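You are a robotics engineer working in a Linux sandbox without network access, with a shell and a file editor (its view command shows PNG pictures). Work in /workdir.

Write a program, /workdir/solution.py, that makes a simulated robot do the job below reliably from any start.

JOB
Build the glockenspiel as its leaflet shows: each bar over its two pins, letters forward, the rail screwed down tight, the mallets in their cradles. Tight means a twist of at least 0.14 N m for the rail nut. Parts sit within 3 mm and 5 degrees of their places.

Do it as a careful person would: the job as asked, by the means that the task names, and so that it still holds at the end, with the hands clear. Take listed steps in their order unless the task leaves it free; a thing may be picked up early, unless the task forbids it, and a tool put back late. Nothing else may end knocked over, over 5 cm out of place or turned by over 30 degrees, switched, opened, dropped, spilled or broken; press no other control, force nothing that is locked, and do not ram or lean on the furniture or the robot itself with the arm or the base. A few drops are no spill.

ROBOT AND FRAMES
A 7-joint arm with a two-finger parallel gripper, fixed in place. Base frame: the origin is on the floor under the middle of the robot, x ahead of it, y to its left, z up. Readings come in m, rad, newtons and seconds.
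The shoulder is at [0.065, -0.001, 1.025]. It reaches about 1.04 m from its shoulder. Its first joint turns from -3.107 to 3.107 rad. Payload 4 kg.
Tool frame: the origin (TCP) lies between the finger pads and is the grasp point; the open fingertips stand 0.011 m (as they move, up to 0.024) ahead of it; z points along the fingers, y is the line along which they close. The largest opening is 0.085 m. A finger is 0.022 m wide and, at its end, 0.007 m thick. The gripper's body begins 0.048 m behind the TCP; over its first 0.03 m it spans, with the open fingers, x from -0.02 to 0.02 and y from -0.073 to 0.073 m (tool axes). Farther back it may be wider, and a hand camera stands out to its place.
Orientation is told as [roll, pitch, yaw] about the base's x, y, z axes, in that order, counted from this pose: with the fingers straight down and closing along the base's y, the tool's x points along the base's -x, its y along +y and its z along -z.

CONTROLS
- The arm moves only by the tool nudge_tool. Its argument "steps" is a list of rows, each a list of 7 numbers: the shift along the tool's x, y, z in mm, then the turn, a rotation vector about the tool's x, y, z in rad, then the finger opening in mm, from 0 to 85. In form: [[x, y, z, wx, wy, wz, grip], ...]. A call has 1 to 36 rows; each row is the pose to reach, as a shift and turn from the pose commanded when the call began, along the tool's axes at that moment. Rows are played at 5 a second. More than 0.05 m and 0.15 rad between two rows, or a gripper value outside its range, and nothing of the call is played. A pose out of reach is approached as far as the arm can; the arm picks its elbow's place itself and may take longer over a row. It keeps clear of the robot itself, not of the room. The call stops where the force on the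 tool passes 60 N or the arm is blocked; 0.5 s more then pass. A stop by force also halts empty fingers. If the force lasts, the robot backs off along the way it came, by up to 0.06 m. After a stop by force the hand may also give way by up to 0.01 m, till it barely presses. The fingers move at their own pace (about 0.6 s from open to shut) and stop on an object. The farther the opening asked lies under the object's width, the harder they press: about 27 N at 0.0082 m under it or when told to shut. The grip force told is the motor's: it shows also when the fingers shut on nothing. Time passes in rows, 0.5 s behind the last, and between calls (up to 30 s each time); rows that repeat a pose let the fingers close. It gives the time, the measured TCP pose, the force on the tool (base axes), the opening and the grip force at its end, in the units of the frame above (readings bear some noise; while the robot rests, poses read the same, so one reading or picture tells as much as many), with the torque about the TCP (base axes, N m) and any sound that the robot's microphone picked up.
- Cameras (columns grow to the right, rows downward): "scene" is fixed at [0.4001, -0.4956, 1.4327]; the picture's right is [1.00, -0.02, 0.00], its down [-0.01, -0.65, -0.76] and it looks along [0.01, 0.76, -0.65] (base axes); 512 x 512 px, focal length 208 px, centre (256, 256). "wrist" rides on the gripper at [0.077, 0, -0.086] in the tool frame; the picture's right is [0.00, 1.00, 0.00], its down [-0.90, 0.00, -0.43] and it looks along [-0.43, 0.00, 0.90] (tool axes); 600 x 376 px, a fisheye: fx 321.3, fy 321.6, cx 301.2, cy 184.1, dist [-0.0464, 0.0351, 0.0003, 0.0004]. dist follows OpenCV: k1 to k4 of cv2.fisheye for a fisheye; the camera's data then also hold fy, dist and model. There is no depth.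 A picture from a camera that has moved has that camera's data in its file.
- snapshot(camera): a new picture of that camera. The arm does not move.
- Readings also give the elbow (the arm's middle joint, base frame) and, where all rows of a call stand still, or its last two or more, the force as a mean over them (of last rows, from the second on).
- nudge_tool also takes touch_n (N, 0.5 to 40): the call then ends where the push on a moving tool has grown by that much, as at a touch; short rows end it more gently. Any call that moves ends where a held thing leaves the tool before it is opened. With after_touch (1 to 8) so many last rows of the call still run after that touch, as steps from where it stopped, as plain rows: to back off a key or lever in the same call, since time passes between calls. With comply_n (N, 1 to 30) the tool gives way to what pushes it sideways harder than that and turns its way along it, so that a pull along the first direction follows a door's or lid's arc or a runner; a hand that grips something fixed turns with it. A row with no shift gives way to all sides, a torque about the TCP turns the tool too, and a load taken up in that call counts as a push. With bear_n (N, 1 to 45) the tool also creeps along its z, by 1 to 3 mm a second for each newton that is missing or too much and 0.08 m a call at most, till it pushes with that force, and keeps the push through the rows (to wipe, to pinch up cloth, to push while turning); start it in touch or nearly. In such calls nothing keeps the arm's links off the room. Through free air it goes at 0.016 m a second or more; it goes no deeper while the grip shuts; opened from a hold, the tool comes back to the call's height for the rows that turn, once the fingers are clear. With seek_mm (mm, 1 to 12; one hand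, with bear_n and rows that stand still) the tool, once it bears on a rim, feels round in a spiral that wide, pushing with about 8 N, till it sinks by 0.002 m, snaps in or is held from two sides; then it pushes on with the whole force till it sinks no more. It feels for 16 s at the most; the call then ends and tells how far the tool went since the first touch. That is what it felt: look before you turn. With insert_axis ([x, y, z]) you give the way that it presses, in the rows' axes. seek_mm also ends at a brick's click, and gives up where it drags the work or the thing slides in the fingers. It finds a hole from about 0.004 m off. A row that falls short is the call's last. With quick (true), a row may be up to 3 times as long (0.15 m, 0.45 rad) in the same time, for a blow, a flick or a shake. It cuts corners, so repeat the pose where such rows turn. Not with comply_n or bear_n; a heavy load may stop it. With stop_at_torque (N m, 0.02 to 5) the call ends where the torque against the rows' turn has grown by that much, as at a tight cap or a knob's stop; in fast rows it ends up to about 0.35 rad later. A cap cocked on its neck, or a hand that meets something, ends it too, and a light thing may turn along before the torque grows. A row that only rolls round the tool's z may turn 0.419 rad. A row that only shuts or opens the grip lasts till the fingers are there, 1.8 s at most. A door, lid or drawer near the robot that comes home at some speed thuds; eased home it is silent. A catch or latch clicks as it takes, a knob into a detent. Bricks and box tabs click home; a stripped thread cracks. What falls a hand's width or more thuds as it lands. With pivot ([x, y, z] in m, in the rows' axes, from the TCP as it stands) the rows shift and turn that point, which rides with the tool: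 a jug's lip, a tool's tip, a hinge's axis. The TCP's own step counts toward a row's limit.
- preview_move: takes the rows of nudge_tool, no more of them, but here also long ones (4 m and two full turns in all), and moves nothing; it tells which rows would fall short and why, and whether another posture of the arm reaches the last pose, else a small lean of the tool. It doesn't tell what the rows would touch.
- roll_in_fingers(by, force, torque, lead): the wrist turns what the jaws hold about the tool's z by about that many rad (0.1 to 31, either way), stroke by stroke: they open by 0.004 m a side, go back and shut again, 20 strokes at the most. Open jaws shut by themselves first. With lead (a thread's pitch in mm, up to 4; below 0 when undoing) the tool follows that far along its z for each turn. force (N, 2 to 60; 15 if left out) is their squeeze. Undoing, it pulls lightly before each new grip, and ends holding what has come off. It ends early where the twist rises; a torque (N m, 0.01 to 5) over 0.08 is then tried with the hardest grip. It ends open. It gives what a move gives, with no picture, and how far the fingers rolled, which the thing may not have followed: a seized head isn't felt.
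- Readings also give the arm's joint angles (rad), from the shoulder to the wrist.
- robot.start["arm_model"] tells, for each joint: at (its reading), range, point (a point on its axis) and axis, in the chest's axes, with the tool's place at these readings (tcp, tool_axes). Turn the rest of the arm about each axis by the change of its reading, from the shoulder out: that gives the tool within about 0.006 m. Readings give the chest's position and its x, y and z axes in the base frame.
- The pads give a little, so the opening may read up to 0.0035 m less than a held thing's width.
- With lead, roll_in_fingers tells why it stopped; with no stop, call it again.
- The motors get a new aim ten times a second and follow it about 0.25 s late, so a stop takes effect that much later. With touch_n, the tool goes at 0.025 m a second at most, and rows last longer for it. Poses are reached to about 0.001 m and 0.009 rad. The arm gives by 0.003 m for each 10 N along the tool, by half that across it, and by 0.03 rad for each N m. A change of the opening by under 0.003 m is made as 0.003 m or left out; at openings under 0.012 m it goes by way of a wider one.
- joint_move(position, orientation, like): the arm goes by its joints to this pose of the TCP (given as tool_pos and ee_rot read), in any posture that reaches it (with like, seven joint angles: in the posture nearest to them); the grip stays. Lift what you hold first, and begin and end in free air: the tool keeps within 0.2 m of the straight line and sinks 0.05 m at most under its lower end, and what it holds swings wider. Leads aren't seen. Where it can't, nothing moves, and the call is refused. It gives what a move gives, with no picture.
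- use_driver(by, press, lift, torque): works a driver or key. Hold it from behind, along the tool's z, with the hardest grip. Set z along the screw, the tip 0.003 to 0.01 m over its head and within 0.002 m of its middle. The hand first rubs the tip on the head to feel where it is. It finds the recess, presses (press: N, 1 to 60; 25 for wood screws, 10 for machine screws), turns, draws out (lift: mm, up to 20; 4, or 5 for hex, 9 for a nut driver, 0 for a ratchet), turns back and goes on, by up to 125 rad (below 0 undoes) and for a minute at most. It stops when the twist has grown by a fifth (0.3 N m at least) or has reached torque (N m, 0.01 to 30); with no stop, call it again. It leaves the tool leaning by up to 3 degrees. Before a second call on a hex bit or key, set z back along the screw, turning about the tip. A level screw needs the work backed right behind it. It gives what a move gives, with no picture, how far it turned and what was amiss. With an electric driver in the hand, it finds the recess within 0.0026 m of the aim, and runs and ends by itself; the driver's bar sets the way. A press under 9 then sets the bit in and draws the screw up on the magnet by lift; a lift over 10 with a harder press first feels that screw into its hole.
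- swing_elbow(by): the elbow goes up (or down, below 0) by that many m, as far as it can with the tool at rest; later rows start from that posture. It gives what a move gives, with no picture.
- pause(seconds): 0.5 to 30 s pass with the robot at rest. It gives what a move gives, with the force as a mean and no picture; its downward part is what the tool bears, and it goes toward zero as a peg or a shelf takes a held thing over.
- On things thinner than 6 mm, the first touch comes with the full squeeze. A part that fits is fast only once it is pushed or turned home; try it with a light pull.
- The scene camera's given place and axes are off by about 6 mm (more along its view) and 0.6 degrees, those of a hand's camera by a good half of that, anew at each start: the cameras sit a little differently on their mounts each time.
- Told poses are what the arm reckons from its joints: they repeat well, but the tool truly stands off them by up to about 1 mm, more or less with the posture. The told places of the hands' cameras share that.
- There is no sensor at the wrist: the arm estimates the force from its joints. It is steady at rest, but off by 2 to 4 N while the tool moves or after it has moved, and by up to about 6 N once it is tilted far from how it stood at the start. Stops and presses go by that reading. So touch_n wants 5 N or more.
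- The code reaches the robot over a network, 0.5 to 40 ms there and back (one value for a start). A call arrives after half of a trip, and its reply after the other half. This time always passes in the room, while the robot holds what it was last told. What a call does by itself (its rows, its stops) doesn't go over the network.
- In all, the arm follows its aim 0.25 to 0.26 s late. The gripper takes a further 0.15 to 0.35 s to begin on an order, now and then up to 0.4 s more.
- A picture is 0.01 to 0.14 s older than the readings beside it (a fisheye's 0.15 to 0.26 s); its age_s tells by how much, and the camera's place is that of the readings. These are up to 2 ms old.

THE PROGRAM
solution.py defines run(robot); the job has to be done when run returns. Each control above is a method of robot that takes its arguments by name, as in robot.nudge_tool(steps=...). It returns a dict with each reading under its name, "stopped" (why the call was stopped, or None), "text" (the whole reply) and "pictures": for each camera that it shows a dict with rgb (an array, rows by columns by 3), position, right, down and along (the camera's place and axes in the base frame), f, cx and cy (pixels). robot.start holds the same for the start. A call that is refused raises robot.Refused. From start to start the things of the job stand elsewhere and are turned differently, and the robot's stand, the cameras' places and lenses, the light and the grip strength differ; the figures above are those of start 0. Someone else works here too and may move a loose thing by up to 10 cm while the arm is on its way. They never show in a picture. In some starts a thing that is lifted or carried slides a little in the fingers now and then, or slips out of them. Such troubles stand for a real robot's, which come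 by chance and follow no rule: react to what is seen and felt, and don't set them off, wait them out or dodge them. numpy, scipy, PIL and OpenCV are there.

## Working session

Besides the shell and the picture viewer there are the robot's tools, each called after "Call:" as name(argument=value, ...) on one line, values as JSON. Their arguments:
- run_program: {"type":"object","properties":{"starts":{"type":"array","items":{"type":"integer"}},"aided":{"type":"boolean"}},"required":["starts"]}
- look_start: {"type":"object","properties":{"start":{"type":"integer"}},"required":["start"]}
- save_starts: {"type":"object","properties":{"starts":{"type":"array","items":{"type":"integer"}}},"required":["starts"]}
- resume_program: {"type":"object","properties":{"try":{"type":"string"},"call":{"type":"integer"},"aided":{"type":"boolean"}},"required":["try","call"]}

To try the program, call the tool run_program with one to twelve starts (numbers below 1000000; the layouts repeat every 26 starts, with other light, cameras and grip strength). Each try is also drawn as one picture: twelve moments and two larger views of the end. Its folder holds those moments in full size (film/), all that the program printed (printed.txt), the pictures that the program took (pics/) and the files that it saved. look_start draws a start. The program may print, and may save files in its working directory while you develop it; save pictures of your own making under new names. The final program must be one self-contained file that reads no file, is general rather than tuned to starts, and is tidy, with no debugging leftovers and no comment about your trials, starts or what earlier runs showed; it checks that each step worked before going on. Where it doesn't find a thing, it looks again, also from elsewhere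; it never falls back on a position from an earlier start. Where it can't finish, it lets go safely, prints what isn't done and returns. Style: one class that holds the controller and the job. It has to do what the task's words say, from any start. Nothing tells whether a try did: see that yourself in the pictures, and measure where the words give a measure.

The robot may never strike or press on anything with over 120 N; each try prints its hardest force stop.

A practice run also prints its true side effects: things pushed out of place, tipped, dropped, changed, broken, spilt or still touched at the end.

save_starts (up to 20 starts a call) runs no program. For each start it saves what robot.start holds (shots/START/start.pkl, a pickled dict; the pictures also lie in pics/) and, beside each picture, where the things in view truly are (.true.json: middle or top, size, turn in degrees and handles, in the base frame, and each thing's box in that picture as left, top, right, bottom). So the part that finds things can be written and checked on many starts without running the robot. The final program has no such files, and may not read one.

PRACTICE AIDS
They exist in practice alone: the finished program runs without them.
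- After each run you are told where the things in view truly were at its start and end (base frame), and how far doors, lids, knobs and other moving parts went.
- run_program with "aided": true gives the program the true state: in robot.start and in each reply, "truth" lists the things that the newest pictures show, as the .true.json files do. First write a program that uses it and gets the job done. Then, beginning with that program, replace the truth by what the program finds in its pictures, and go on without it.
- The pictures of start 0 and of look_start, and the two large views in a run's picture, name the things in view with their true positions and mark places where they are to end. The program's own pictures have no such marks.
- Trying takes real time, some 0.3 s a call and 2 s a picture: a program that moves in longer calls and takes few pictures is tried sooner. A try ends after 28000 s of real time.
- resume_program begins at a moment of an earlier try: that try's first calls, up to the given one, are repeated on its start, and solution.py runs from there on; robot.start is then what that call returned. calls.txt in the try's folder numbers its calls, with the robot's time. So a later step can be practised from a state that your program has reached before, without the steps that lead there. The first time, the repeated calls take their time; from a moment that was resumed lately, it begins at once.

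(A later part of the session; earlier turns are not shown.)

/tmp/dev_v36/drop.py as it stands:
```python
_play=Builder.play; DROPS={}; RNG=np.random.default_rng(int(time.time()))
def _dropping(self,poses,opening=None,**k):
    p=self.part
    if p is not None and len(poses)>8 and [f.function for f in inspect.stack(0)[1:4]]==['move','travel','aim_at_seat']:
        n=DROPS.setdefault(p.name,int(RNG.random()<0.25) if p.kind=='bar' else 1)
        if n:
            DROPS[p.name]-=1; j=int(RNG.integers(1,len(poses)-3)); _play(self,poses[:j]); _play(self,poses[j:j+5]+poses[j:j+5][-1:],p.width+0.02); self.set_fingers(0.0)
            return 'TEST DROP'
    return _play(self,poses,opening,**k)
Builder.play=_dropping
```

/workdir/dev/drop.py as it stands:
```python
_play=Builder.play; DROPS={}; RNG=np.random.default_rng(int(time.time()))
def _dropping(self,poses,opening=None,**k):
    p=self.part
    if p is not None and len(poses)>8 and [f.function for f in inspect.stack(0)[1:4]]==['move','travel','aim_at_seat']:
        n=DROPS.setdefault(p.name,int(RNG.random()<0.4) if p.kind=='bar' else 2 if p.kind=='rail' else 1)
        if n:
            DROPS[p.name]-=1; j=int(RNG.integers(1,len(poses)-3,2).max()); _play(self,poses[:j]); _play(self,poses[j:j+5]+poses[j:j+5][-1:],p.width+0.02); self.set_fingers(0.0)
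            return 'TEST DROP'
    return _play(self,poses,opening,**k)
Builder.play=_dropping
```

```bash
cd /workdir/dev; ls; wc -c p*.py dbg.py drop.py; cat p0_head.py
```

```text
an.sh
arm.py
cal.pkl
cam.py
case.txt
col1.py
col2.py
crop.py
crop2.py
cropm.py
dbg.py
drop.py
ed.py
exp0.py
exp1.py
exp10.py
exp11.py
exp12.py
exp2.py
exp2h.py
exp3.py
exp4.py
exp5.py
exp6.py
exp7.py
exp7h.py
exp8.py
exp9.py
fing.py
geo.py
geo1.py
geo2.py
lg.py
lib0.py
m3.py
mk.sh
mont.py
mv.py
off.py
old
p0_head.py
p1_motion.py
p2_find.py
p3_cal.py
p4_job.py
py.sh
rs.sh
sh.sh
t1.py
t_bar.py
t_cal.py
t_ends.txt
t_exam.txt
t_find.py
t_flip.txt
t_leaf.py
t_leaf.txt
t_leaf2.txt
t_mal.txt
t_nutv.py
t_ov.py
t_p2.py
t_plan.py
t_plate.txt
t_rev.py
t_roll.txt
t_set.py
t_stock.txt
t_stud.txt
t_tint.txt
t_wh2.txt
t_wh3.txt
t_wheel.txt
t_x.py
tl.sh
trouble.py
truths.py
views0.pkl
vm.py
 20939 p0_head.py
 17025 p1_motion.py
 17093 p2_find.py
 11847 p3_cal.py
 29444 p4_job.py
  3078 dbg.py
   646 drop.py
100072 total
"""Builds the glockenspiel: eight bars, the keeper rail, two nuts and two mallets.

Poses are 4 x 4 matrices in the base frame, lengths are metres. The axes of the instrument's
frame stand on the table under its middle: x runs from the long bars to the short ones, y from
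the mallets to the rail. Parts are found as outlines in the pictures of the hand's camera, and
each is aimed from a picture that shows it in the fingers together with its place.
"""
from contextlib import suppress
from functools import partial
from itertools import islice, product
from types import SimpleNamespace

import cv2
import numpy as np
from scipy.optimize import least_squares
from scipy.spatial.transform import Rotation

MM = 1e-3
UP = np.array([0.0, 0.0, 1.0])

# The kit. Bars are listed in the leaflet's order.
BAR_NAMES = ['red', 'orange', 'yellow', 'green', 'teal', 'blue', 'purple', 'pink']
BAR_HUES = [(-7, 13), (16, 36), (37, 70), (105, 145), (152, 195), (203, 235), (258, 320), (325, 362)]
BAR_LENGTHS = 0.15 * 2 ** (-np.array([0, 2, 4, 5, 7, 9, 11, 12]) / 24)
BAR_WIDTH, BAR_HEIGHT, BAR_HOLE = 25 * MM, 5 * MM, 2.85 * MM
NODE = 0.276                      # a bar's holes lie this share of its length from its middle
PIN_X, ROW_Y, FELT_Z = (31 * np.arange(8) - 108.5) * MM, 67.5 * MM, 32 * MM
PINS = np.array([(x, y) for x, length in zip(PIN_X, BAR_LENGTHS) for y in (ROW_Y, ROW_Y - 2 * NODE * length)])
PLATE, FEET, BEVEL = np.array([160, 107.5, 12]) * MM, 3 * MM, 1.7 * MM
STUD_X, COLLAR_Z, STUD_Z = 146 * MM, 43 * MM, 62 * MM
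RAIL_HALF, RAIL_HOLE = np.array([158, 9, 4]) * MM, 3.5 * MM
NUT_RADIUS, NUT_HEIGHT, NUT_BORE = 11 * MM, 12 * MM, 3.2 * MM
SHAFT_RADIUS, TAIL_X, HEAD_X, HEAD_RADIUS = 3.5 * MM, -100 * MM, 98 * MM, 9.5 * MM
CRADLE_Y, CRADLE_Z = (-65.5 * MM, -91.5 * MM), 25.5 * MM
MAT = np.array([100, 150, 5]) * MM          # the bars and mallets come on two such mats
MAT_BARS_Y, MAT_MALLET_Y, SLAT_Z, REST_MALLET_Z = -60 * MM, 121 * MM, 15 * MM, 19 * MM
LEAFLET_WIDTH, LEAFLET_HEIGHT, LEAFLET_LEAN = 420 * MM, 300 * MM, 0.49
PLATE_COLOUR = np.array([1.0, 0.72, 0.44])
TABLE_Z = 0.725                   # first guess of a table's height; it is measured

# The hand.
UPPER_ARM, FOREARM, WRIST_TO_TCP = 0.4208, 0.3143, 0.3095
EASY_STRETCH, FULL_STRETCH = 0.69, 0.729
MOUNT_PLACE, MOUNT_ANGLES = (0.0768, 0.0, -0.0866), (-0.445, 0.0, np.pi / 2)
PAD_HALF = 11 * MM
APPROACH = 32 * MM                # the fingers wait this far over a part for a last look
SURVEYS = ((0.29, 0.0), (0.25, 0.06), (0.25, -0.06))      # camera distance, shift of the looks
TWIST = 0.4                       # N m at which a stroke on a nut ends


def pose(place=(0, 0, 0), turn=(0, 0, 0)):
    """A pose from a place and a rotation vector or matrix."""
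    out = np.eye(4)
    out[:3, :3] = turn if np.ndim(turn) == 2 else Rotation.from_rotvec(turn).as_matrix()
    out[:3, 3] = place
    return out


def flat(place, yaw=0.0):
    return pose(place, (0, 0, yaw))


def inv(a):
    return pose(-a[:3, 3] @ a[:3, :3], a[:3, :3].T)


def apply(a, points):
    return np.asarray(points) @ a[:3, :3].T + a[:3, 3]


def shifted(a, by):
    return pose(a[:3, 3] + by, a[:3, :3])


def rotvec(a):
    return Rotation.from_matrix(a[:3, :3]).as_rotvec()


def gap(a, b):
    """The distance and the angle between two poses."""
    d = inv(a) @ b
    return np.linalg.norm(d[:3, 3]), np.linalg.norm(rotvec(d))


def blend(a, b, share):
    d = inv(a) @ b
    return a @ pose(d[:3, 3] * share, rotvec(d) * share)


def yaw_of(a):
    return np.arctan2(a[1, 0], a[0, 0])


def tilt_of(a):
    return np.arccos(np.clip(abs(a[2, 2]), 0, 1))


def wrap(angle):
    return (angle + np.pi) % (2 * np.pi) - np.pi


def unit(v):
    v = np.asarray(v, float)
    return v / (np.linalg.norm(v, axis=-1, keepdims=True) + 1e-12)


def hand(place, heading, lean=0.0):
    """A tool pose with the camera on the side `heading` and the fingers leaning that way."""
    ahead = np.array([np.cos(heading), np.sin(heading), 0.0])
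    x = np.cos(lean) * ahead + np.sin(lean) * UP
    z = np.sin(lean) * ahead - np.cos(lean) * UP
    return pose(place, np.column_stack([x, np.cross(z, x), z]))


def hue_and_saturation(colours):
    return cv2.cvtColor(np.nanmedian(colours, 0).astype(np.float32)[None, None], cv2.COLOR_RGB2HSV)[0, 0, :2]


def tip_length(opening):
    """How far the fingertips stand ahead of the TCP at an opening."""
    return np.interp(opening / MM, [0, 12, 25, 35, 45, 60, 85], [24.2, 24.6, 24.2, 23.4, 22.2, 19.1, 11.3]) * MM


# Outlines are rows of: point, tangent, outward direction, colour change going outward (0: any).

def marks(points, tangents, outward, tint=(0, 0, 0)):
    return np.hstack(np.broadcast_arrays(np.atleast_2d(points), tangents, outward, np.asarray(tint, float)))


def line(a, b, outward, tint=(0, 0, 0), step=4 * MM, least=6):
    a, b = np.asarray(a, float), np.asarray(b, float)
    length = np.linalg.norm(b - a)
    spare = min(1.5 * MM / length, 0.3)
    share = np.linspace(spare, 1 - spare, max(least, int(length / step)))[:, None]
    return marks(a + share * (b - a), unit(b - a), unit(outward), tint)


def ring(centre, radius, tint=(0, 0, 0), angles=np.arange(12) * np.pi / 6):
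    out = np.column_stack([np.cos(angles), np.sin(angles), 0 * angles])
    return marks(np.asarray(centre) + radius * out, np.cross(UP, out), out, tint)


def box_outline(eye, place, half, tint=(0, 0, 0), step=4 * MM, creases=False):
    """The silhouette of a box with the pose `place`, as seen from `eye`, and the creases within it."""
    eye, axes, rows = apply(inv(place), eye), np.eye(3), []
    for (along, i, j), si, sj in product(((0, 1, 2), (1, 0, 2), (2, 0, 1)), (-1, 1), (-1, 1)):
        facing = np.array([si * eye[i] - half[i], sj * eye[j] - half[j]]) / np.linalg.norm(eye)
        if (facing.prod() < 0 or creases and facing.min() > 0.2) and half[along] > 3 * MM:
            middle = si * half[i] * axes[i] + sj * half[j] * axes[j]
            ends = apply(place, [middle - half[along] * axes[along], middle + half[along] * axes[along]])
            rows.append(line(*ends, place[:3, :3] @ (si * axes[i] + sj * axes[j]), tint, step))
    return np.vstack(rows)


def rod_outline(eye, a, b, radius, tint=(0, 0, 0), least=3):
    a, b = np.asarray(a, float), np.asarray(b, float)
    side = unit(np.cross(b - a, eye - a))
    return np.vstack([line(a + s * radius * side, b + s * radius * side, s * side, tint, least=least) for s in (-1, 1)])


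def ball_outline(eye, centre, radius, away, tint=(0, 0, 0), spread=1.2, count=7):
    """The part of a ball's silhouette that faces `away`."""
    sight = unit(np.asarray(centre) - eye)
    side = unit(np.cross(sight, away))
    angles = np.linspace(-spread, spread, count)[:, None]
    out = np.cos(angles) * np.cross(side, sight) + np.sin(angles) * side
    return marks(centre + radius * out, np.cross(sight, out), out, tint)


def post_outline(eye, foot, radius, height, tint, count=7):
    """An upright cylinder: the near rim of its foot and its sides."""
    foot = np.asarray(foot, float)
    arc = np.arctan2(*(eye - foot)[1::-1]) + np.linspace(-1.3, 1.3, count)
    return np.vstack([ring(foot, radius, tint, arc), rod_outline(eye, foot, foot + height * UP, radius, tint, least=2)])


def plate_outline(eye):
    """The silhouette of the frame's plate, which stands on feet and has rounded edges."""
    half = np.r_[PLATE[:2], (PLATE[2] - FEET) / 2]
    rows = box_outline(eye, pose((FEET + half[2]) * UP), half - BEVEL, (-0.7, 0, 0.7))
    normal = unit(np.cross(rows[:, 3:6], rows[:, :3] - eye))
    rows[:, :3] += BEVEL * normal * np.sign((normal * rows[:, 6:9]).sum(1, keepdims=True))
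    return rows


def frame_outline(eye):
    rows = [box_outline(eye, flat((0, ROW_Y, FELT_Z - 0.65 * MM)), np.array([125.85, 4.92, 0.65]) * MM, (0.3, 1, 0)),
            box_outline(eye, flat((0, -2.57 * MM, FELT_Z - 0.65 * MM), 0.1138), np.array([128.65, 5.87, 0.65]) * MM,
                        (0.3, 1, 0)),
            plate_outline(eye)]
    for x, y in PINS:
        rows.append(post_outline(eye, (x, y, FELT_Z + 0.6 * MM), 2 * MM, 7.25 * MM, (1, 0, 0), 4))
        rows.append(ball_outline(eye, (x, y, FELT_Z + 7.85 * MM), 2 * MM, UP, (1, 0, 0), count=4))
    for x in (-STUD_X, STUD_X):
        rows.append(post_outline(eye, (x, ROW_Y, 30.8 * MM), 6.65 * MM, 12 * MM, (-0.3, -0.3, 1)))
        rows.append(rod_outline(eye, (x, ROW_Y, 52 * MM), (x, ROW_Y, STUD_Z - MM), 3 * MM, least=5))
    return np.vstack(rows)


def bar_outline(index, eye):
    """A bar has its origin in its middle and its letter at the end toward -x."""
    length = BAR_LENGTHS[index]
    top = np.sign(eye[2]) * BAR_HEIGHT / 2
    holes = [ring((s * NODE * length, 0, top), BAR_HOLE) for s in (-1, 1)]
    half = np.array([length, BAR_WIDTH, BAR_HEIGHT]) / 2
    return np.vstack([box_outline(eye, pose(), half, step=2.5 * MM, creases=True)] + holes * bool(abs(unit(eye)[2]) > 0.4))


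def rail_outline(eye):
    holes = [ring((s * STUD_X, 0, np.copysign(RAIL_HALF[2], eye[2])), RAIL_HOLE) for s in (-1, 1)]
    return np.vstack([box_outline(eye, pose(), RAIL_HALF, creases=True)] + holes * bool(abs(unit(eye)[2]) > 0.4))


def nut_outline(eye):
    """A nut's silhouette, the crease over its wall, and its bore unless the eye looks through that from close by."""
    top, angles, distance = np.copysign(NUT_HEIGHT / 2, eye[2]) * UP, np.arange(36) * np.pi / 18, np.linalg.norm(eye)
    wall = (eye[0] * np.cos(angles) + eye[1] * np.sin(angles) - NUT_RADIUS) / distance
    face = (abs(eye[2]) - NUT_HEIGHT / 2) / distance
    rows = [ring(top, NUT_RADIUS, angles=angles[(wall * face <= 0) | (np.minimum(wall, face) > 0.25)]),
            ring(-top, NUT_RADIUS, angles=angles[wall > 0])]
    if wall.max() > 0.25:
        rows.append(rod_outline(eye, -top, top, NUT_RADIUS, least=2 if face > 0.5 else 6))
    if face > 0.5 and (wall.max() > 0.25 or distance > 0.14):
        rows.append(ring(top, NUT_BORE, (0.6, 0.6, 0.6), angles[::2]))
    return np.vstack(rows)


def turned_outline(outline, order, eye):
    """The outline of a thing that stands on its edge, with its axes in another order."""
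    rows = outline(eye[np.argsort(order)])
    return np.hstack([rows[:, first:first + 3][:, order] for first in (0, 3, 6)] + [rows[:, 9:]])


def mallet_outline(eye):
    axis = np.array([1.0, 0, 0])
    neck = (HEAD_X - HEAD_RADIUS + 0.6 * MM) * axis
    return np.vstack([rod_outline(eye, TAIL_X * axis, neck, SHAFT_RADIUS, (-1, 0, 0.4)),
                      ball_outline(eye, HEAD_X * axis, HEAD_RADIUS, axis, (0.6, 0.6, 0.6), spread=2.3, count=30)])


def leaflet_outline(eye):
    """The leaflet has its origin on the table under the middle of its lower edge."""
    left, up = np.array([-LEAFLET_WIDTH / 2, 0, 0]), np.array([0, np.sin(LEAFLET_LEAN), np.cos(LEAFLET_LEAN)])
    tint = (-1.3, -0.3, 1.4)
    return np.vstack([line(left, -left, -up, tint, 10 * MM)] +
                     [line(s * left, s * left + LEAFLET_HEIGHT * up, s * left, tint, 10 * MM) for s in (-1, 1)])


def box_points(half, step):
    """Points along the edges of a box."""
    rows = []
    for along, i, j in ((0, 1, 2), (1, 0, 2), (2, 0, 1)):
        run = np.linspace(-1, 1, max(2, int(2 * half[along] / step) + 2))
        for si in (-1, 1):
            for sj in (-1, 1):
                edge = np.zeros((len(run), 3))
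                edge[:, along], edge[:, i], edge[:, j] = run, si, sj
                rows.append(edge * half)
    return np.vstack(rows)


def span(low, high):
    """A box, as pose and half sizes, from two corners in millimetres."""
    low, high = np.array(low) * MM, np.array(high) * MM
    return pose((low + high) / 2), np.abs(high - low) / 2


def finger_boxes(opening):
    """Boxes round the pads, fingers and knuckles, in the tool's axes."""
    w, tip, boxes = opening / 2 / MM, tip_length(opening) / MM, []
    for s in (-1, 1):
        boxes += [span((-11, s * w, tip - 38), (11, s * (w + 7), tip)),
                  span((-8, s * (w + 7), tip - 40), (8, s * (w + 13), tip - 3)),
                  span((-19, s * (w + 1), -60), (19, s * (w + 34), tip - 41))]
    return boxes


def hand_boxes(opening):
    """The fingers, the palm, the wrist, the camera and the plug behind it."""
    return finger_boxes(opening) + [span((-12, -71, -88), (12, 71, -48)), span((-46, -46, -340), (46, 46, -78)),
                                    span((46, -66, -135), (115, 66, -72)), span((-70, -15, -135), (-40, 15, -95))]


def frame_boxes():
    """The plate, the two ribs, the pins, the studs with their collars, and the cradles."""
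    front, half = span((-134, -9, 0), (134, 9, 32))
    boxes = [span((-160, -108, 0), (160, 108, 12)), span((-156, 58, 0), (156, 77, 32)),
             (flat((0, -2.6 * MM, 0), 0.1138) @ front, half)]
    boxes += [span((x - 2.5, y - 2.5, 30), (x + 2.5, y + 2.5, 42)) for x, y in PINS / MM]
    for x in (-146, 146):
        boxes += [span((x - 7, 60, 30), (x + 7, 75, 43)), span((x - 4, 64, 40), (x + 4, 71, 62))]
    return boxes + [span((x - 4, -102, 0), (x + 4, -55, 32)) for x in (-76, 80)]


def mat_boxes():
    """The mat, the two slats under the bars and the two posts under the mallet."""
    return [span((-100, -150, -10), (100, 150, 3)), span((-100, -91, 0), (100, -82, 14)),
            span((-100, -38, 0), (100, -29, 14)), span((-81, 109, 0), (-71, 132, 26)), span((75, 109, 0), (85, 132, 26))]


def leaflet_boxes(spare=0):
    """The leaning sheet with the prop behind it."""
    sheet, half = span((-210 - spare, -1, -5), (210 + spare, 175, 301))
    return [(pose(turn=(-LEAFLET_LEAN, 0, 0)) @ sheet, half)]


def placed(place, boxes):
    return [(place @ box, half) for box, half in boxes]


def clearance(ones, others):
    """The least gap between two lists of boxes, by their separating axes; pairs that are far apart are left out."""
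    (a, half_a), (b, half_b) = (map(np.array, zip(*boxes)) for boxes in (ones, others))
    apart = (np.linalg.norm(b[None, :, :3, 3] - a[:, None, :3, 3], axis=2)
             - np.linalg.norm(half_a, axis=1)[:, None] - np.linalg.norm(half_b, axis=1))
    i, j = np.nonzero(apart <= max(apart.min(), 20 * MM))
    back = a[i, :3, :3].swapaxes(1, 2)
    turn, shift = back @ b[j, :3, :3], back @ (b[j] - a[i])[:, :3, 3:]
    own, theirs = np.broadcast_to(np.eye(3), turn.shape), turn.swapaxes(1, 2)
    axes = unit(np.concatenate([own, theirs, np.cross(own[:, :, None], theirs[:, None]).reshape(-1, 9, 3)], 1))
    gaps = np.abs(axes @ shift) - np.abs(axes) @ half_a[i, :, None] - np.abs(axes @ turn) @ half_b[j, :, None]
    return gaps.max(1).min()


def behind(eye, points, boxes, margin=1.2 * MM):
    """Which points the boxes hide from the eye."""
    hit = np.zeros(len(points), bool)
    for place, half in boxes:
        start, ends = apply(inv(place), eye), apply(inv(place), points)
        shares = (np.array([-1, 1])[:, None, None] * (half + margin) - start) / (ends - start + 1e-12)
        enter, leave = shares.min(0).max(1), shares.max(0).min(1)
        hit |= (enter < leave) & (enter < 1) & (leave > 0)
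    return hit


def grip_at(x, z, heading, lean, width):
    """A tool pose in a part's axes; the pads close on the place x and reach down to the height z."""
    tool, tip = hand((0, 0, 0), heading, lean), tip_length(width)
    middle = apply(tool, (-0.87 * PAD_HALF * np.tanh(lean / 0.4), 0, tip))
    lowest = apply(tool, [(-PAD_HALF, 0, tip), (PAD_HALF, 0, tip)])[:, 2].min()
    return shifted(tool, (x - middle[0], -middle[1], z - lowest))


def make_part(kind, name, seat, turns, forms, **facts):
    """A part of the kit.

    seat: its pose in the frame's axes; seats: the same with the turns that may be added, each with a
    cost; hover: how far over its seat it is just clear; rest: the height of its origin as it comes;
    length, hues: of its coloured face; turning: the grips that turn it over or round; tried, stuck:
    where it has been gripped and pushed.
    Its forms, lying flat and standing on its edge, differ in these facts. half: the half sizes of a
    box round it; width: what the fingers close on; grips: the ways to hold it, each with a cost.
    """
    return SimpleNamespace(kind=kind, name=name, seat=seat, seats=[(cost, seat @ turn) for cost, turn in turns],
                           forms=forms, pose=None, done=False, face_down=False, tried=[], stuck=[], **forms[0], **facts)


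def slab_forms(outline, half, spots, depth):
    """The forms of a bar or the rail, which is gripped at these spots, each with its cost, down to that depth."""
    def form(on_edge, outline, half, depth):
        grips = [(cost + 400 * high + (lean < 0), grip_at(x * np.cos(heading), high - depth, heading, lean, 2 * half[1]))
                 for (cost, x), high, heading, lean in product(spots, (0, 1.5 * MM), (0, np.pi), np.arange(-4, 5) * 0.15)]
        return dict(on_edge=on_edge, outline=outline, half=half, width=2 * half[1], grips=grips)

    return [form(False, outline, half, depth), form(True, partial(turned_outline, outline, [0, 2, 1]), half[[0, 2, 1]], 0)]


def make_bar(index):
    length = BAR_LENGTHS[index]
    spots = [(20 * abs(x), x) for x in np.linspace(-1, 1, 9) * (length / 2 - 8 * MM)]
    forms = slab_forms(partial(bar_outline, index), np.array([length, BAR_WIDTH, BAR_HEIGHT]) / 2, spots, BAR_HEIGHT / 2)
    turning = [(0, grip_at((12 * MM - length / 2) * np.cos(heading), -BAR_HEIGHT / 2, heading, lean, BAR_WIDTH))
               for heading, lean in product((0, np.pi), (0.6, 0.7, 0.8, 0.9))]
    seat = flat((PIN_X[index], ROW_Y - NODE * length, FELT_Z + BAR_HEIGHT / 2), np.pi / 2)
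    return make_part('bar', f'{BAR_NAMES[index]} bar', seat, [(0, pose())], forms, turning=turning, length=length,
                     hues=BAR_HUES[index], rest=SLAT_Z + BAR_HEIGHT / 2, hover=13 * MM)


def make_rail():
    spots = [(25 * abs(x - 0.078), x) for x in (0.078, 0.092, 0.063, 0.048, 0.033)]
    turns = [(12 * abs(roll), pose(turn=(roll, 0, 0)) @ flat((0, 0, 0), yaw))
             for roll, yaw in product(np.linspace(-0.16, 0.16, 17), (0, np.pi))]
    return make_part('rail', 'rail', flat((0, ROW_Y, COLLAR_Z + RAIL_HALF[2])), turns,
                     slab_forms(rail_outline, RAIL_HALF, spots, 2.5 * MM), length=2 * RAIL_HALF[0], hues=(8, 34),
                     rest=RAIL_HALF[2], hover=24 * MM)


def make_nut(which, x):
    width, half, circle = 2 * NUT_RADIUS, np.array([NUT_RADIUS, NUT_RADIUS, NUT_HEIGHT / 2]), np.arange(96) * np.pi / 48
    lying = dict(on_edge=False, outline=nut_outline, half=half,
                 grips=[(100 * high, grip_at(0, high - 4 * MM, heading, lean, width))
                        for high, heading, lean in product((0, 3.5 * MM), circle, np.linspace(0, 1.1, 9) ** 0.7)])
    standing = dict(on_edge=True, outline=partial(turned_outline, nut_outline, [2, 0, 1]), half=half[[2, 0, 1]],
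                    grips=[(100 * abs(aside), grip_at(aside, -6 * MM, heading, lean, width))
                           for aside, heading, lean in product((0, -7 * MM, 7 * MM), (0, np.pi), np.arange(-3, 7) * 0.15)])
    return make_part('nut', f'{which} nut', flat((x, ROW_Y, COLLAR_Z + 2 * RAIL_HALF[2] + NUT_HEIGHT / 2)),
                     [(0, flat((0, 0, 0), yaw)) for yaw in circle[::4]], [lying, standing],
                     turning=[(0, grip_at(0, -4 * MM, 0, lean, width)) for lean in (0.9, 1.0, 1.1)],
                     width=width, length=width, rest=NUT_HEIGHT / 2, hover=15 * MM)


def make_mallet(which, y):
    """Only grips near the head, with the camera on that side, show the head in the fingers."""
    width, leans = 2 * SHAFT_RADIUS, (-0.25, 0, 0.25, 0.5)
    grips = [(15 * abs(x - 0.04) + 200 * high + (lean < 0), pose(turn=(roll, 0, 0)) @ grip_at(x, high - 6 * MM, 0, lean, width))
             for x, high, roll, lean in product((0.04, 0.025, 0.055), (0, 3 * MM), np.linspace(-0.75, 0.75, 11), leans)]
    turning = [(15 * abs(x - 0.04), grip_at(x, -5 * MM, heading, lean, width))
               for x, heading, lean in product((0.06, 0.04, 0.02, 0.005), (0, np.pi), leans)]
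    lying = dict(on_edge=False, outline=mallet_outline, half=np.array([HEAD_X + HEAD_RADIUS, SHAFT_RADIUS, SHAFT_RADIUS]))
    return make_part('mallet', f'{which} mallet', flat((0, y, CRADLE_Z)),
                     [(0, pose(turn=(roll, 0, 0))) for roll in np.linspace(-0.9, 0.9, 13)], [lying], grips=grips,
                     turning=turning, width=width, length=192 * MM, hues=(12, 55), rest=REST_MALLET_Z, hover=15 * MM)


def make_kit():
    """The parts, in the leaflet's order."""
    return [*map(make_bar, range(8)), make_rail(), make_nut('left', -STUD_X), make_nut('right', STUD_X),
            make_mallet('rear', CRADLE_Y[0]), make_mallet('front', CRADLE_Y[1])]


def bulk(part, place):
    """Boxes round a part at a pose."""
    head = [(place @ pose((HEAD_X, 0, 0)), np.full(3, HEAD_RADIUS))] if part.kind == 'mallet' else []
    return [(place, part.half)] + head
```

```bash
cd /workdir/dev; cat p1_motion.py
```

```text
class Setback(Exception):
    """A step did not work and may be tried again."""


class Failure(Exception):
    """The job cannot go on."""


class Builder:
    """The controller of the arm, its sight, and the job."""

    def __init__(self, robot):
        self.robot = robot
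        self.reading = robot.start
        self.aim = self.tool                  # the pose that the arm was last told to hold
        self.opening = min(self.reading['width'], 0.085)
        arm = robot.start['arm_model']
        self.shoulder = np.array(robot.start['chest position']) + [*arm['point'][0][:2], arm['point'][1][2]]
        self.mount = pose(MOUNT_PLACE, Rotation.from_euler('xyz', MOUNT_ANGLES).as_matrix())
        self.trim = pose()                    # the camera's true pose in its told pose
        self.balance = np.ones(3)             # gains that take the colour cast out of its pictures
        self.table = TABLE_Z
        self.frame = self.leaflet = None
        self.kit = make_kit()
        self.mats = []
        self.part = self.held = None          # the part in the fingers and its pose in the tool's axes

    # ---------------------------------------------------------------- moving

    @property
    def tool(self):
        turn = Rotation.from_euler('xyz', self.reading['ee_rot']).as_matrix() @ np.diag([-1.0, 1.0, -1.0])
        return pose(self.reading['tool_pos'], turn)

    def stands_at(self, tool):
        return np.all(np.less(gap(tool, self.tool), (6 * MM, 0.05)))

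    def to_wrist(self, tool):
        """The line from the shoulder to the wrist that a tool pose needs."""
        return tool[:3, 3] - WRIST_TO_TCP * tool[:3, 2] - self.shoulder

    def stretch(self, tool):
        return np.linalg.norm(self.to_wrist(tool))

    def bearing(self, place):
        return np.arctan2(place[1] - self.shoulder[1], place[0] - self.shoulder[0])

    def play(self, poses, opening=None, **options):
        """Goes through poses, one a row. Returns why the arm stopped early, if it did."""
        if opening is not None:
            self.opening = opening
        for first in range(0, len(poses), 36):
            part, start = poses[first:first + 36], self.aim
            rows = [[*(d[:3, 3] / MM).tolist(), *rotvec(d).tolist(), float(self.opening / MM)]
                    for d in (inv(start) @ p for p in part)]
            self.reading = self.robot.nudge_tool(steps=rows, **options)
            ended_early = self.reading['stopped'] or 'out of reach' in self.reading['text']
            if not ended_early and not self.stands_at(part[-1]):
                print('LAG', np.round(gap(part[-1], self.tool), 4), np.round(self.reading['joint angles'], 2))  # DEV
                self.reading = self.robot.pause(seconds=1)
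            arrived = self.stands_at(part[-1])
            self.aim = part[-1] if arrived and not ended_early else self.tool
            print('SHORT', np.round(gap(part[-1], self.tool), 4), np.round(self.reading['joint angles'], 2), round(self.stretch(part[-1]), 3), [l[50:130] for l in self.reading['text'].split('\n') if 'out of' in l]) if not self.reading['stopped'] and (ended_early or not arrived) else 0  # DEV
            if self.reading['stopped'] or not arrived:
                return self.reading['stopped'] or 'fell short'
        return None

    @staticmethod
    def rows(a, b, step=0.04, turn=0.12):
        distance, angle = gap(a, b)
        count = int(max(1, np.ceil(distance / step), np.ceil(angle / turn)))
        return [blend(a, b, k / count) for k in range(1, count + 1)]

    def move(self, *targets, opening=None, step=0.04, rest=1, **options):
        """Goes straight from pose to pose."""
        poses = [self.aim]
        for target in targets:
            poses += self.rows(poses[-1], target, step, min(0.12, 4 * step))
        return self.play(poses[1:] + poses[-1:] * rest, opening, **options)

    def set_fingers(self, opening):
        self.play([self.aim] * 2, opening)

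    def lift_elbow(self):
        """Brings the elbow up again if it has drifted to one side."""
        ahead, elbow = unit(self.to_wrist(self.tool)), np.array(self.reading['elbow']) - self.shoulder
        side = unit(np.cross(UP, ahead))
        if abs(elbow @ side) > 0.5 * elbow @ np.cross(ahead, side):
            print('ELBOW', np.round(self.reading['joint angles'], 2))  # DEV
            self.reading = self.robot.swing_elbow(by=0.25)

    def perch(self, bearing, radius=0.45, lean=0.65):
        """A pose high above the table."""
        return hand(self.shoulder + [radius * np.cos(bearing), radius * np.sin(bearing), 0.03], bearing, lean)

    def unwind(self, tool):
        """Goes to a pose in free air by the joints, into the arm's usual posture."""
        angles = Rotation.from_matrix(tool[:3, :3] @ np.diag([-1.0, 1.0, -1.0])).as_euler('xyz')
        self.reading = self.robot.joint_move(position=tool[:3, 3].tolist(), orientation=angles.tolist(),
                                             like=[float(self.bearing(tool[:3, 3])), 0.2, 0, 1.6, 0, 0.8, 0])
        self.aim = self.tool

    # ---------------------------------------------------------------- keeping clear

    def reachable(self, tool, spare=0.0):
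        """Whether the arm takes a pose with its elbow up and its wrist joints inside their ranges."""
        stretch, ahead = self.stretch(tool), unit(self.to_wrist(tool))
        if not 0.27 < stretch < FULL_STRETCH + spare:
            return False
        side = unit(np.cross(UP, ahead))
        bend = np.arccos(min(1, (FOREARM ** 2 + stretch ** 2 - UPPER_ARM ** 2) / (2 * FOREARM * stretch)))
        hinge = np.cross(np.cos(bend) * ahead + np.sin(bend) * np.cross(side, ahead), tool[:3, 2])
        return hinge @ side > 0.3 - 30 * spare and -unit(hinge) @ tool[:3, 1] > np.cos(2.7)

    def place_of(self, part):
        return self.frame @ part.seat if part.done else part.pose

    def others(self, but):
        """Boxes round the parts that are not in the hand, but for one."""
        return [box for part in self.kit if part.pose is not None and part is not but and part is not self.part
                for box in bulk(part, self.place_of(part))]

    def obstacles(self, but=None):
        """Boxes round all that is known to stand in the way; the leaflet's comes last."""
        boxes = [(pose((0, 0, self.table - 0.503)), np.array([2, 2, 0.5]))] + self.others(but)
        boxes += [box for mat in self.mats for box in placed(mat, mat_boxes())]
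        if self.frame is not None:
            boxes += placed(self.frame, frame_boxes())
            if self.leaflet is not None:
                boxes += placed(self.leaflet, leaflet_boxes())
            else:
                boxes += placed(self.frame @ pose((0, 0.12, 0)), leaflet_boxes(spare=110))
        return boxes

    def routes(self, start, goal):
        """Ways between two poses as lists of corners, low and direct ones first."""
        def raised(tool, z):
            tool = shifted(tool, UP * max(0, self.table + z - tool[2, 3]))
            inward = unit((self.shoulder - tool[:3, 3]) * (1, 1, 0))
            return shifted(tool, inward * max(0, self.stretch(tool) - FULL_STRETCH + 3 * MM))

        def forward(tool):
            return shifted(tool, -self.frame[:3, 1] * max(0, apply(inv(self.frame), tool[:3, 3])[1] - 0.02))

        middle, halfway = apply(self.frame, (0, -0.1, 0.1)), (start + goal)[:3, 3] / 2
        ways = [[], [forward(start)], [forward(goal)], [forward(start), forward(goal)],
                [hand(halfway, self.bearing(halfway), 0.1)],
                [forward(start), hand(middle, self.bearing(middle), 0.2), forward(goal)]]
        for heights in ((0.06, 0.08, 0.1, 0.12), (0.15, 0.19, 0.24)):
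            for way, z in product(ways, heights):
                if self.part is not None or z > 0.09:
                    yield [start] + [raised(corner, z) for corner in (start, *way, goal)] + [goal]

    def escapes(self, tool):
        """Poses before and above one in a tight corner, with the hand more upright."""
        upright = hand(tool[:3, 3], self.bearing(tool[:3, 3]))
        for back, up, side, share in product((0.15, 0.1, 0.2), (0.04, 0.01, 0.08), (0, 0.04, -0.04), (0.3, 0.1)):
            yield shifted(blend(tool, upright, share), self.frame[:3, :3] @ (side, -back, up))

    def travel(self, goal, opening=None):
        """Goes to a pose by a way that keeps the hand and its load clear of everything known."""
        def free(tool):
            least = min(10 * MM, here + gap(self.aim, tool)[0] / 10, there + gap(goal, tool)[0] / 10)
            return self.reachable(tool, 3 * MM) and clearance(placed(tool, boxes), obstacles) > least

        def passable(*corners):
            return all(free(tool) for a, b in zip(corners, corners[1:]) for tool in self.rows(a, b, 0.012, 0.06))

        def ends():
            yield self.aim, goal
            yield from product(*([end, *islice((via for via in self.escapes(end) if passable(end, via)), 2)]
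                                 for end in (self.aim, goal)))

        self.lift_elbow()
        if opening is not None and opening < self.opening:
            self.set_fingers(opening)
        obstacles, boxes = self.obstacles(), hand_boxes(self.opening if opening is None else opening)
        if self.part is not None:
            boxes = hand_boxes(self.part.width) + bulk(self.part, self.held)
        here, there = (clearance(placed(tool, boxes), obstacles) - MM for tool in (self.aim, goal))
        for first, last in ends():
            for corners in self.routes(first, last):
                if passable(*corners):
                    corners = [b for a, b in zip([self.aim] + corners, corners + [goal]) if max(gap(a, b)) > 1e-4]
                    why = self.move(*corners or [goal], opening=opening, step=0.045 if self.part is None else 0.022, rest=2)
                    if why:
                        raise Setback(f'the arm stopped on its way: {why}')
                    self.aim = blend(self.aim, self.tool, 0.4)
                    return
        raise Setback('no clear way for the hand')

    def look_at(self, point, distance, turn=0.0, slant=0.0, opening=0.085):
        """Takes a picture of a point from overhead, or with a slant, as nearly as the arm can."""
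        obstacles, bearing = self.obstacles(), self.bearing(point)
        square = yaw_of(self.frame) + np.pi / 2
        leans = sorted((0.0, 0.2, 0.4, 0.55, 0.7, 0.85, 1.0), key=lambda lean: abs(lean + slant - 0.38))
        headings = (square + turn, bearing + turn / 2, bearing, bearing - 0.5, bearing + 0.5)
        for sight, lean, heading in product(((0, -0.05, 1), (0, -0.35, 1.15), (0, -0.55, 1.5)), leans, headings):
            tool = hand((0, 0, 0), heading, lean)
            tool = shifted(tool, point - apply(tool @ self.mount, distance * np.array(sight)))
            if (self.reachable(tool) and self.stretch(tool) < 0.715
                    and clearance(placed(tool, hand_boxes(opening)), obstacles) > 15 * MM):
                self.travel(tool, opening)
                return self.look()
        return None

    # ---------------------------------------------------------------- seeing

    def view_of(self, picture):
        axes = Rotation.from_matrix(np.column_stack([picture[k] for k in ('right', 'down', 'along')])).as_matrix()
        told, image = pose(picture['position'], axes), (picture['rgb'] * self.balance).astype(np.float32)
        return dict(picture, image=image, grain=np.median(np.linalg.norm(cv2.Laplacian(image, -1), axis=2)), told=told,
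                    camera=told @ self.trim, tool=told @ inv(self.mount), opening=self.reading['width'])

    def look(self):
        return self.view_of(self.robot.snapshot(camera='wrist')['pictures']['wrist'])

    @staticmethod
    def project(view, points):
        q = apply(inv(view['camera']), points)
        radius = np.hypot(q[..., 0], q[..., 1]) + 1e-12
        angle = np.minimum(np.arctan2(radius, q[..., 2]), 1.6)
        scale = angle * np.polyval([*view['dist'][::-1], 1], angle ** 2) / radius
        return scale[..., None] * q[..., :2] * (view['f'], view['fy']) + (view['cx'], view['cy'])

    def visible(self, view, pixels):
        """Which pixels lie in the picture and clear of the gripper."""
        if 'mask' not in view:
            mask = view['mask'] = np.pad(np.ones(np.array(view['image'].shape[:2]) - 6, np.uint8), 3)
            for place, half in placed(view['tool'], finger_boxes(view['opening'])):
                corners = self.project(view, apply(place, box_points(half, 0.02))).astype(np.float32)
                hull = np.round(cv2.convexHull(corners) * 4).astype(np.int32)
                cv2.fillConvexPoly(mask, hull, 0, shift=2)
                cv2.polylines(mask, [hull], True, 0, 5, shift=2)
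        return self.sample(view['mask'], pixels, cv2.INTER_NEAREST) > 0

    @staticmethod
    def sample(image, pixels, mode=cv2.INTER_LINEAR):
        grid = np.ascontiguousarray(pixels, np.float32)
        out = cv2.remap(image, grid if grid.ndim == 3 else grid[:, None], None, mode)
        return out if grid.ndim == 3 else out[:, 0]

    def edges(self, view, outline, place, reach, hidden):
        """Seeks each point of an outline within `reach` pixels across its edge.

        Returns the points, the pixels that each moves outward for a metre along the base's
        axes, the pixels by which its edge lies farther out, the edge's contrast, and on which
        side it is darker.
        """
        rows = outline(apply(inv(place), view['camera'][:3, 3]))
        points = apply(place, rows[:, :3])
        pixels = self.project(view, points)
        seen = self.visible(view, pixels) & ~behind(view['camera'][:3, 3], points, hidden)
        if not seen.any():
            return np.zeros((0, 3)), np.zeros((0, 3)), np.zeros(0), np.zeros(0), np.zeros(0)
        rows, points, pixels = rows[seen], points[seen], pixels[seen]
        slopes = np.stack([self.project(view, points + 1e-5 * axis) - pixels for axis in np.eye(3)], -1) / 1e-5
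        along = unit(np.einsum('nij,nj->ni', slopes, rows[:, 3:6] @ place[:3, :3].T))
        across = along[:, ::-1] * (1, -1)
        across *= np.sign(np.einsum('ni,nij,nj->n', across, slopes, rows[:, 6:9] @ place[:3, :3].T))[:, None]
        steps = np.arange(-reach - 1, reach + 1.01, 0.25)
        run = pixels[:, None] + steps[None, :, None] * across[:, None]
        profile = sum(self.sample(view['image'], run + s * along[:, None], cv2.INTER_CUBIC) for s in (-0.8, 0, 0.8)) / 3
        change, steps, tint = profile[:, 6:] - profile[:, :-6], steps[3:-3], rows[:, 9:]
        contrast = np.where(tint.any(1)[:, None], np.einsum('nsc,nc->ns', change, tint), np.linalg.norm(change, axis=2))
        before, here, after = contrast[:, :-2], contrast[:, 1:-1], contrast[:, 2:]
        peaks = np.where((here > before) & (here >= after), here, 0)
        best = np.arange(len(rows)), np.argmax(peaks * np.exp(-0.5 * (steps[1:-1] / reach) ** 2), 1)
        bend = np.minimum(before[best] - 2 * here[best] + after[best], -1e-6)
        offset = steps[1:-1][best[1]] + 0.25 * np.clip(0.5 * (before[best] - after[best]) / bend, -0.5, 0.5)
        darker = np.tanh(-change[:, 1:-1][best].mean(1) / 25)
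        return points, np.einsum('ni,nij->nj', across, slopes), offset, np.maximum(peaks[best], 0), darker

    @staticmethod
    def weights(offset, contrast, reach):
        """Faint edges and outliers count for less."""
        return contrast ** 2 / (contrast ** 2 + 64) / (1 + (offset / max(0.5, reach / 3)) ** 2) ** 2 / 0.5 ** 2

    def fit(self, views, outline, place, slack, reaches=(8, 5, 3, 2, 1.5), hidden=()):
        """Fits a thing's pose to its edges. `slack` is how far the pose may be off, along and
        about the thing's own axes, in mm and mrad. Bright things may look a little larger than
        they are. Returns the pose and the share of its outline in view that was found."""
        start, prior = place, np.diag(1 / np.r_[np.maximum(slack, 0.01) * MM, 0.3] ** 2)
        for reach in reaches:
            found = [self.edges(view, outline, place, reach, hidden) for view in views]
            points, slopes, offset, contrast, darker = (np.concatenate(part) for part in zip(*found))
            if len(points) < 12:
                return place, 0.0
            turning = np.cross(points - place[:3, 3], slopes)
            jacobian = np.column_stack([slopes @ place[:3, :3], turning @ place[:3, :3], darker])
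            drift = inv(start) @ place
            step = np.zeros(7)
            for widen in (4, 2, 1, 1):
                weighted = jacobian.T * self.weights(offset - jacobian @ step, contrast, reach * widen)
                step = np.linalg.solve(weighted @ jacobian + prior,
                                       weighted @ offset - prior @ np.r_[drift[:3, 3], rotvec(drift), 0])
            place = place @ pose(step[:3], step[3:6])
        return place, float(np.mean((np.abs(offset - jacobian @ step) < 0.8) & (contrast > 4)))
```

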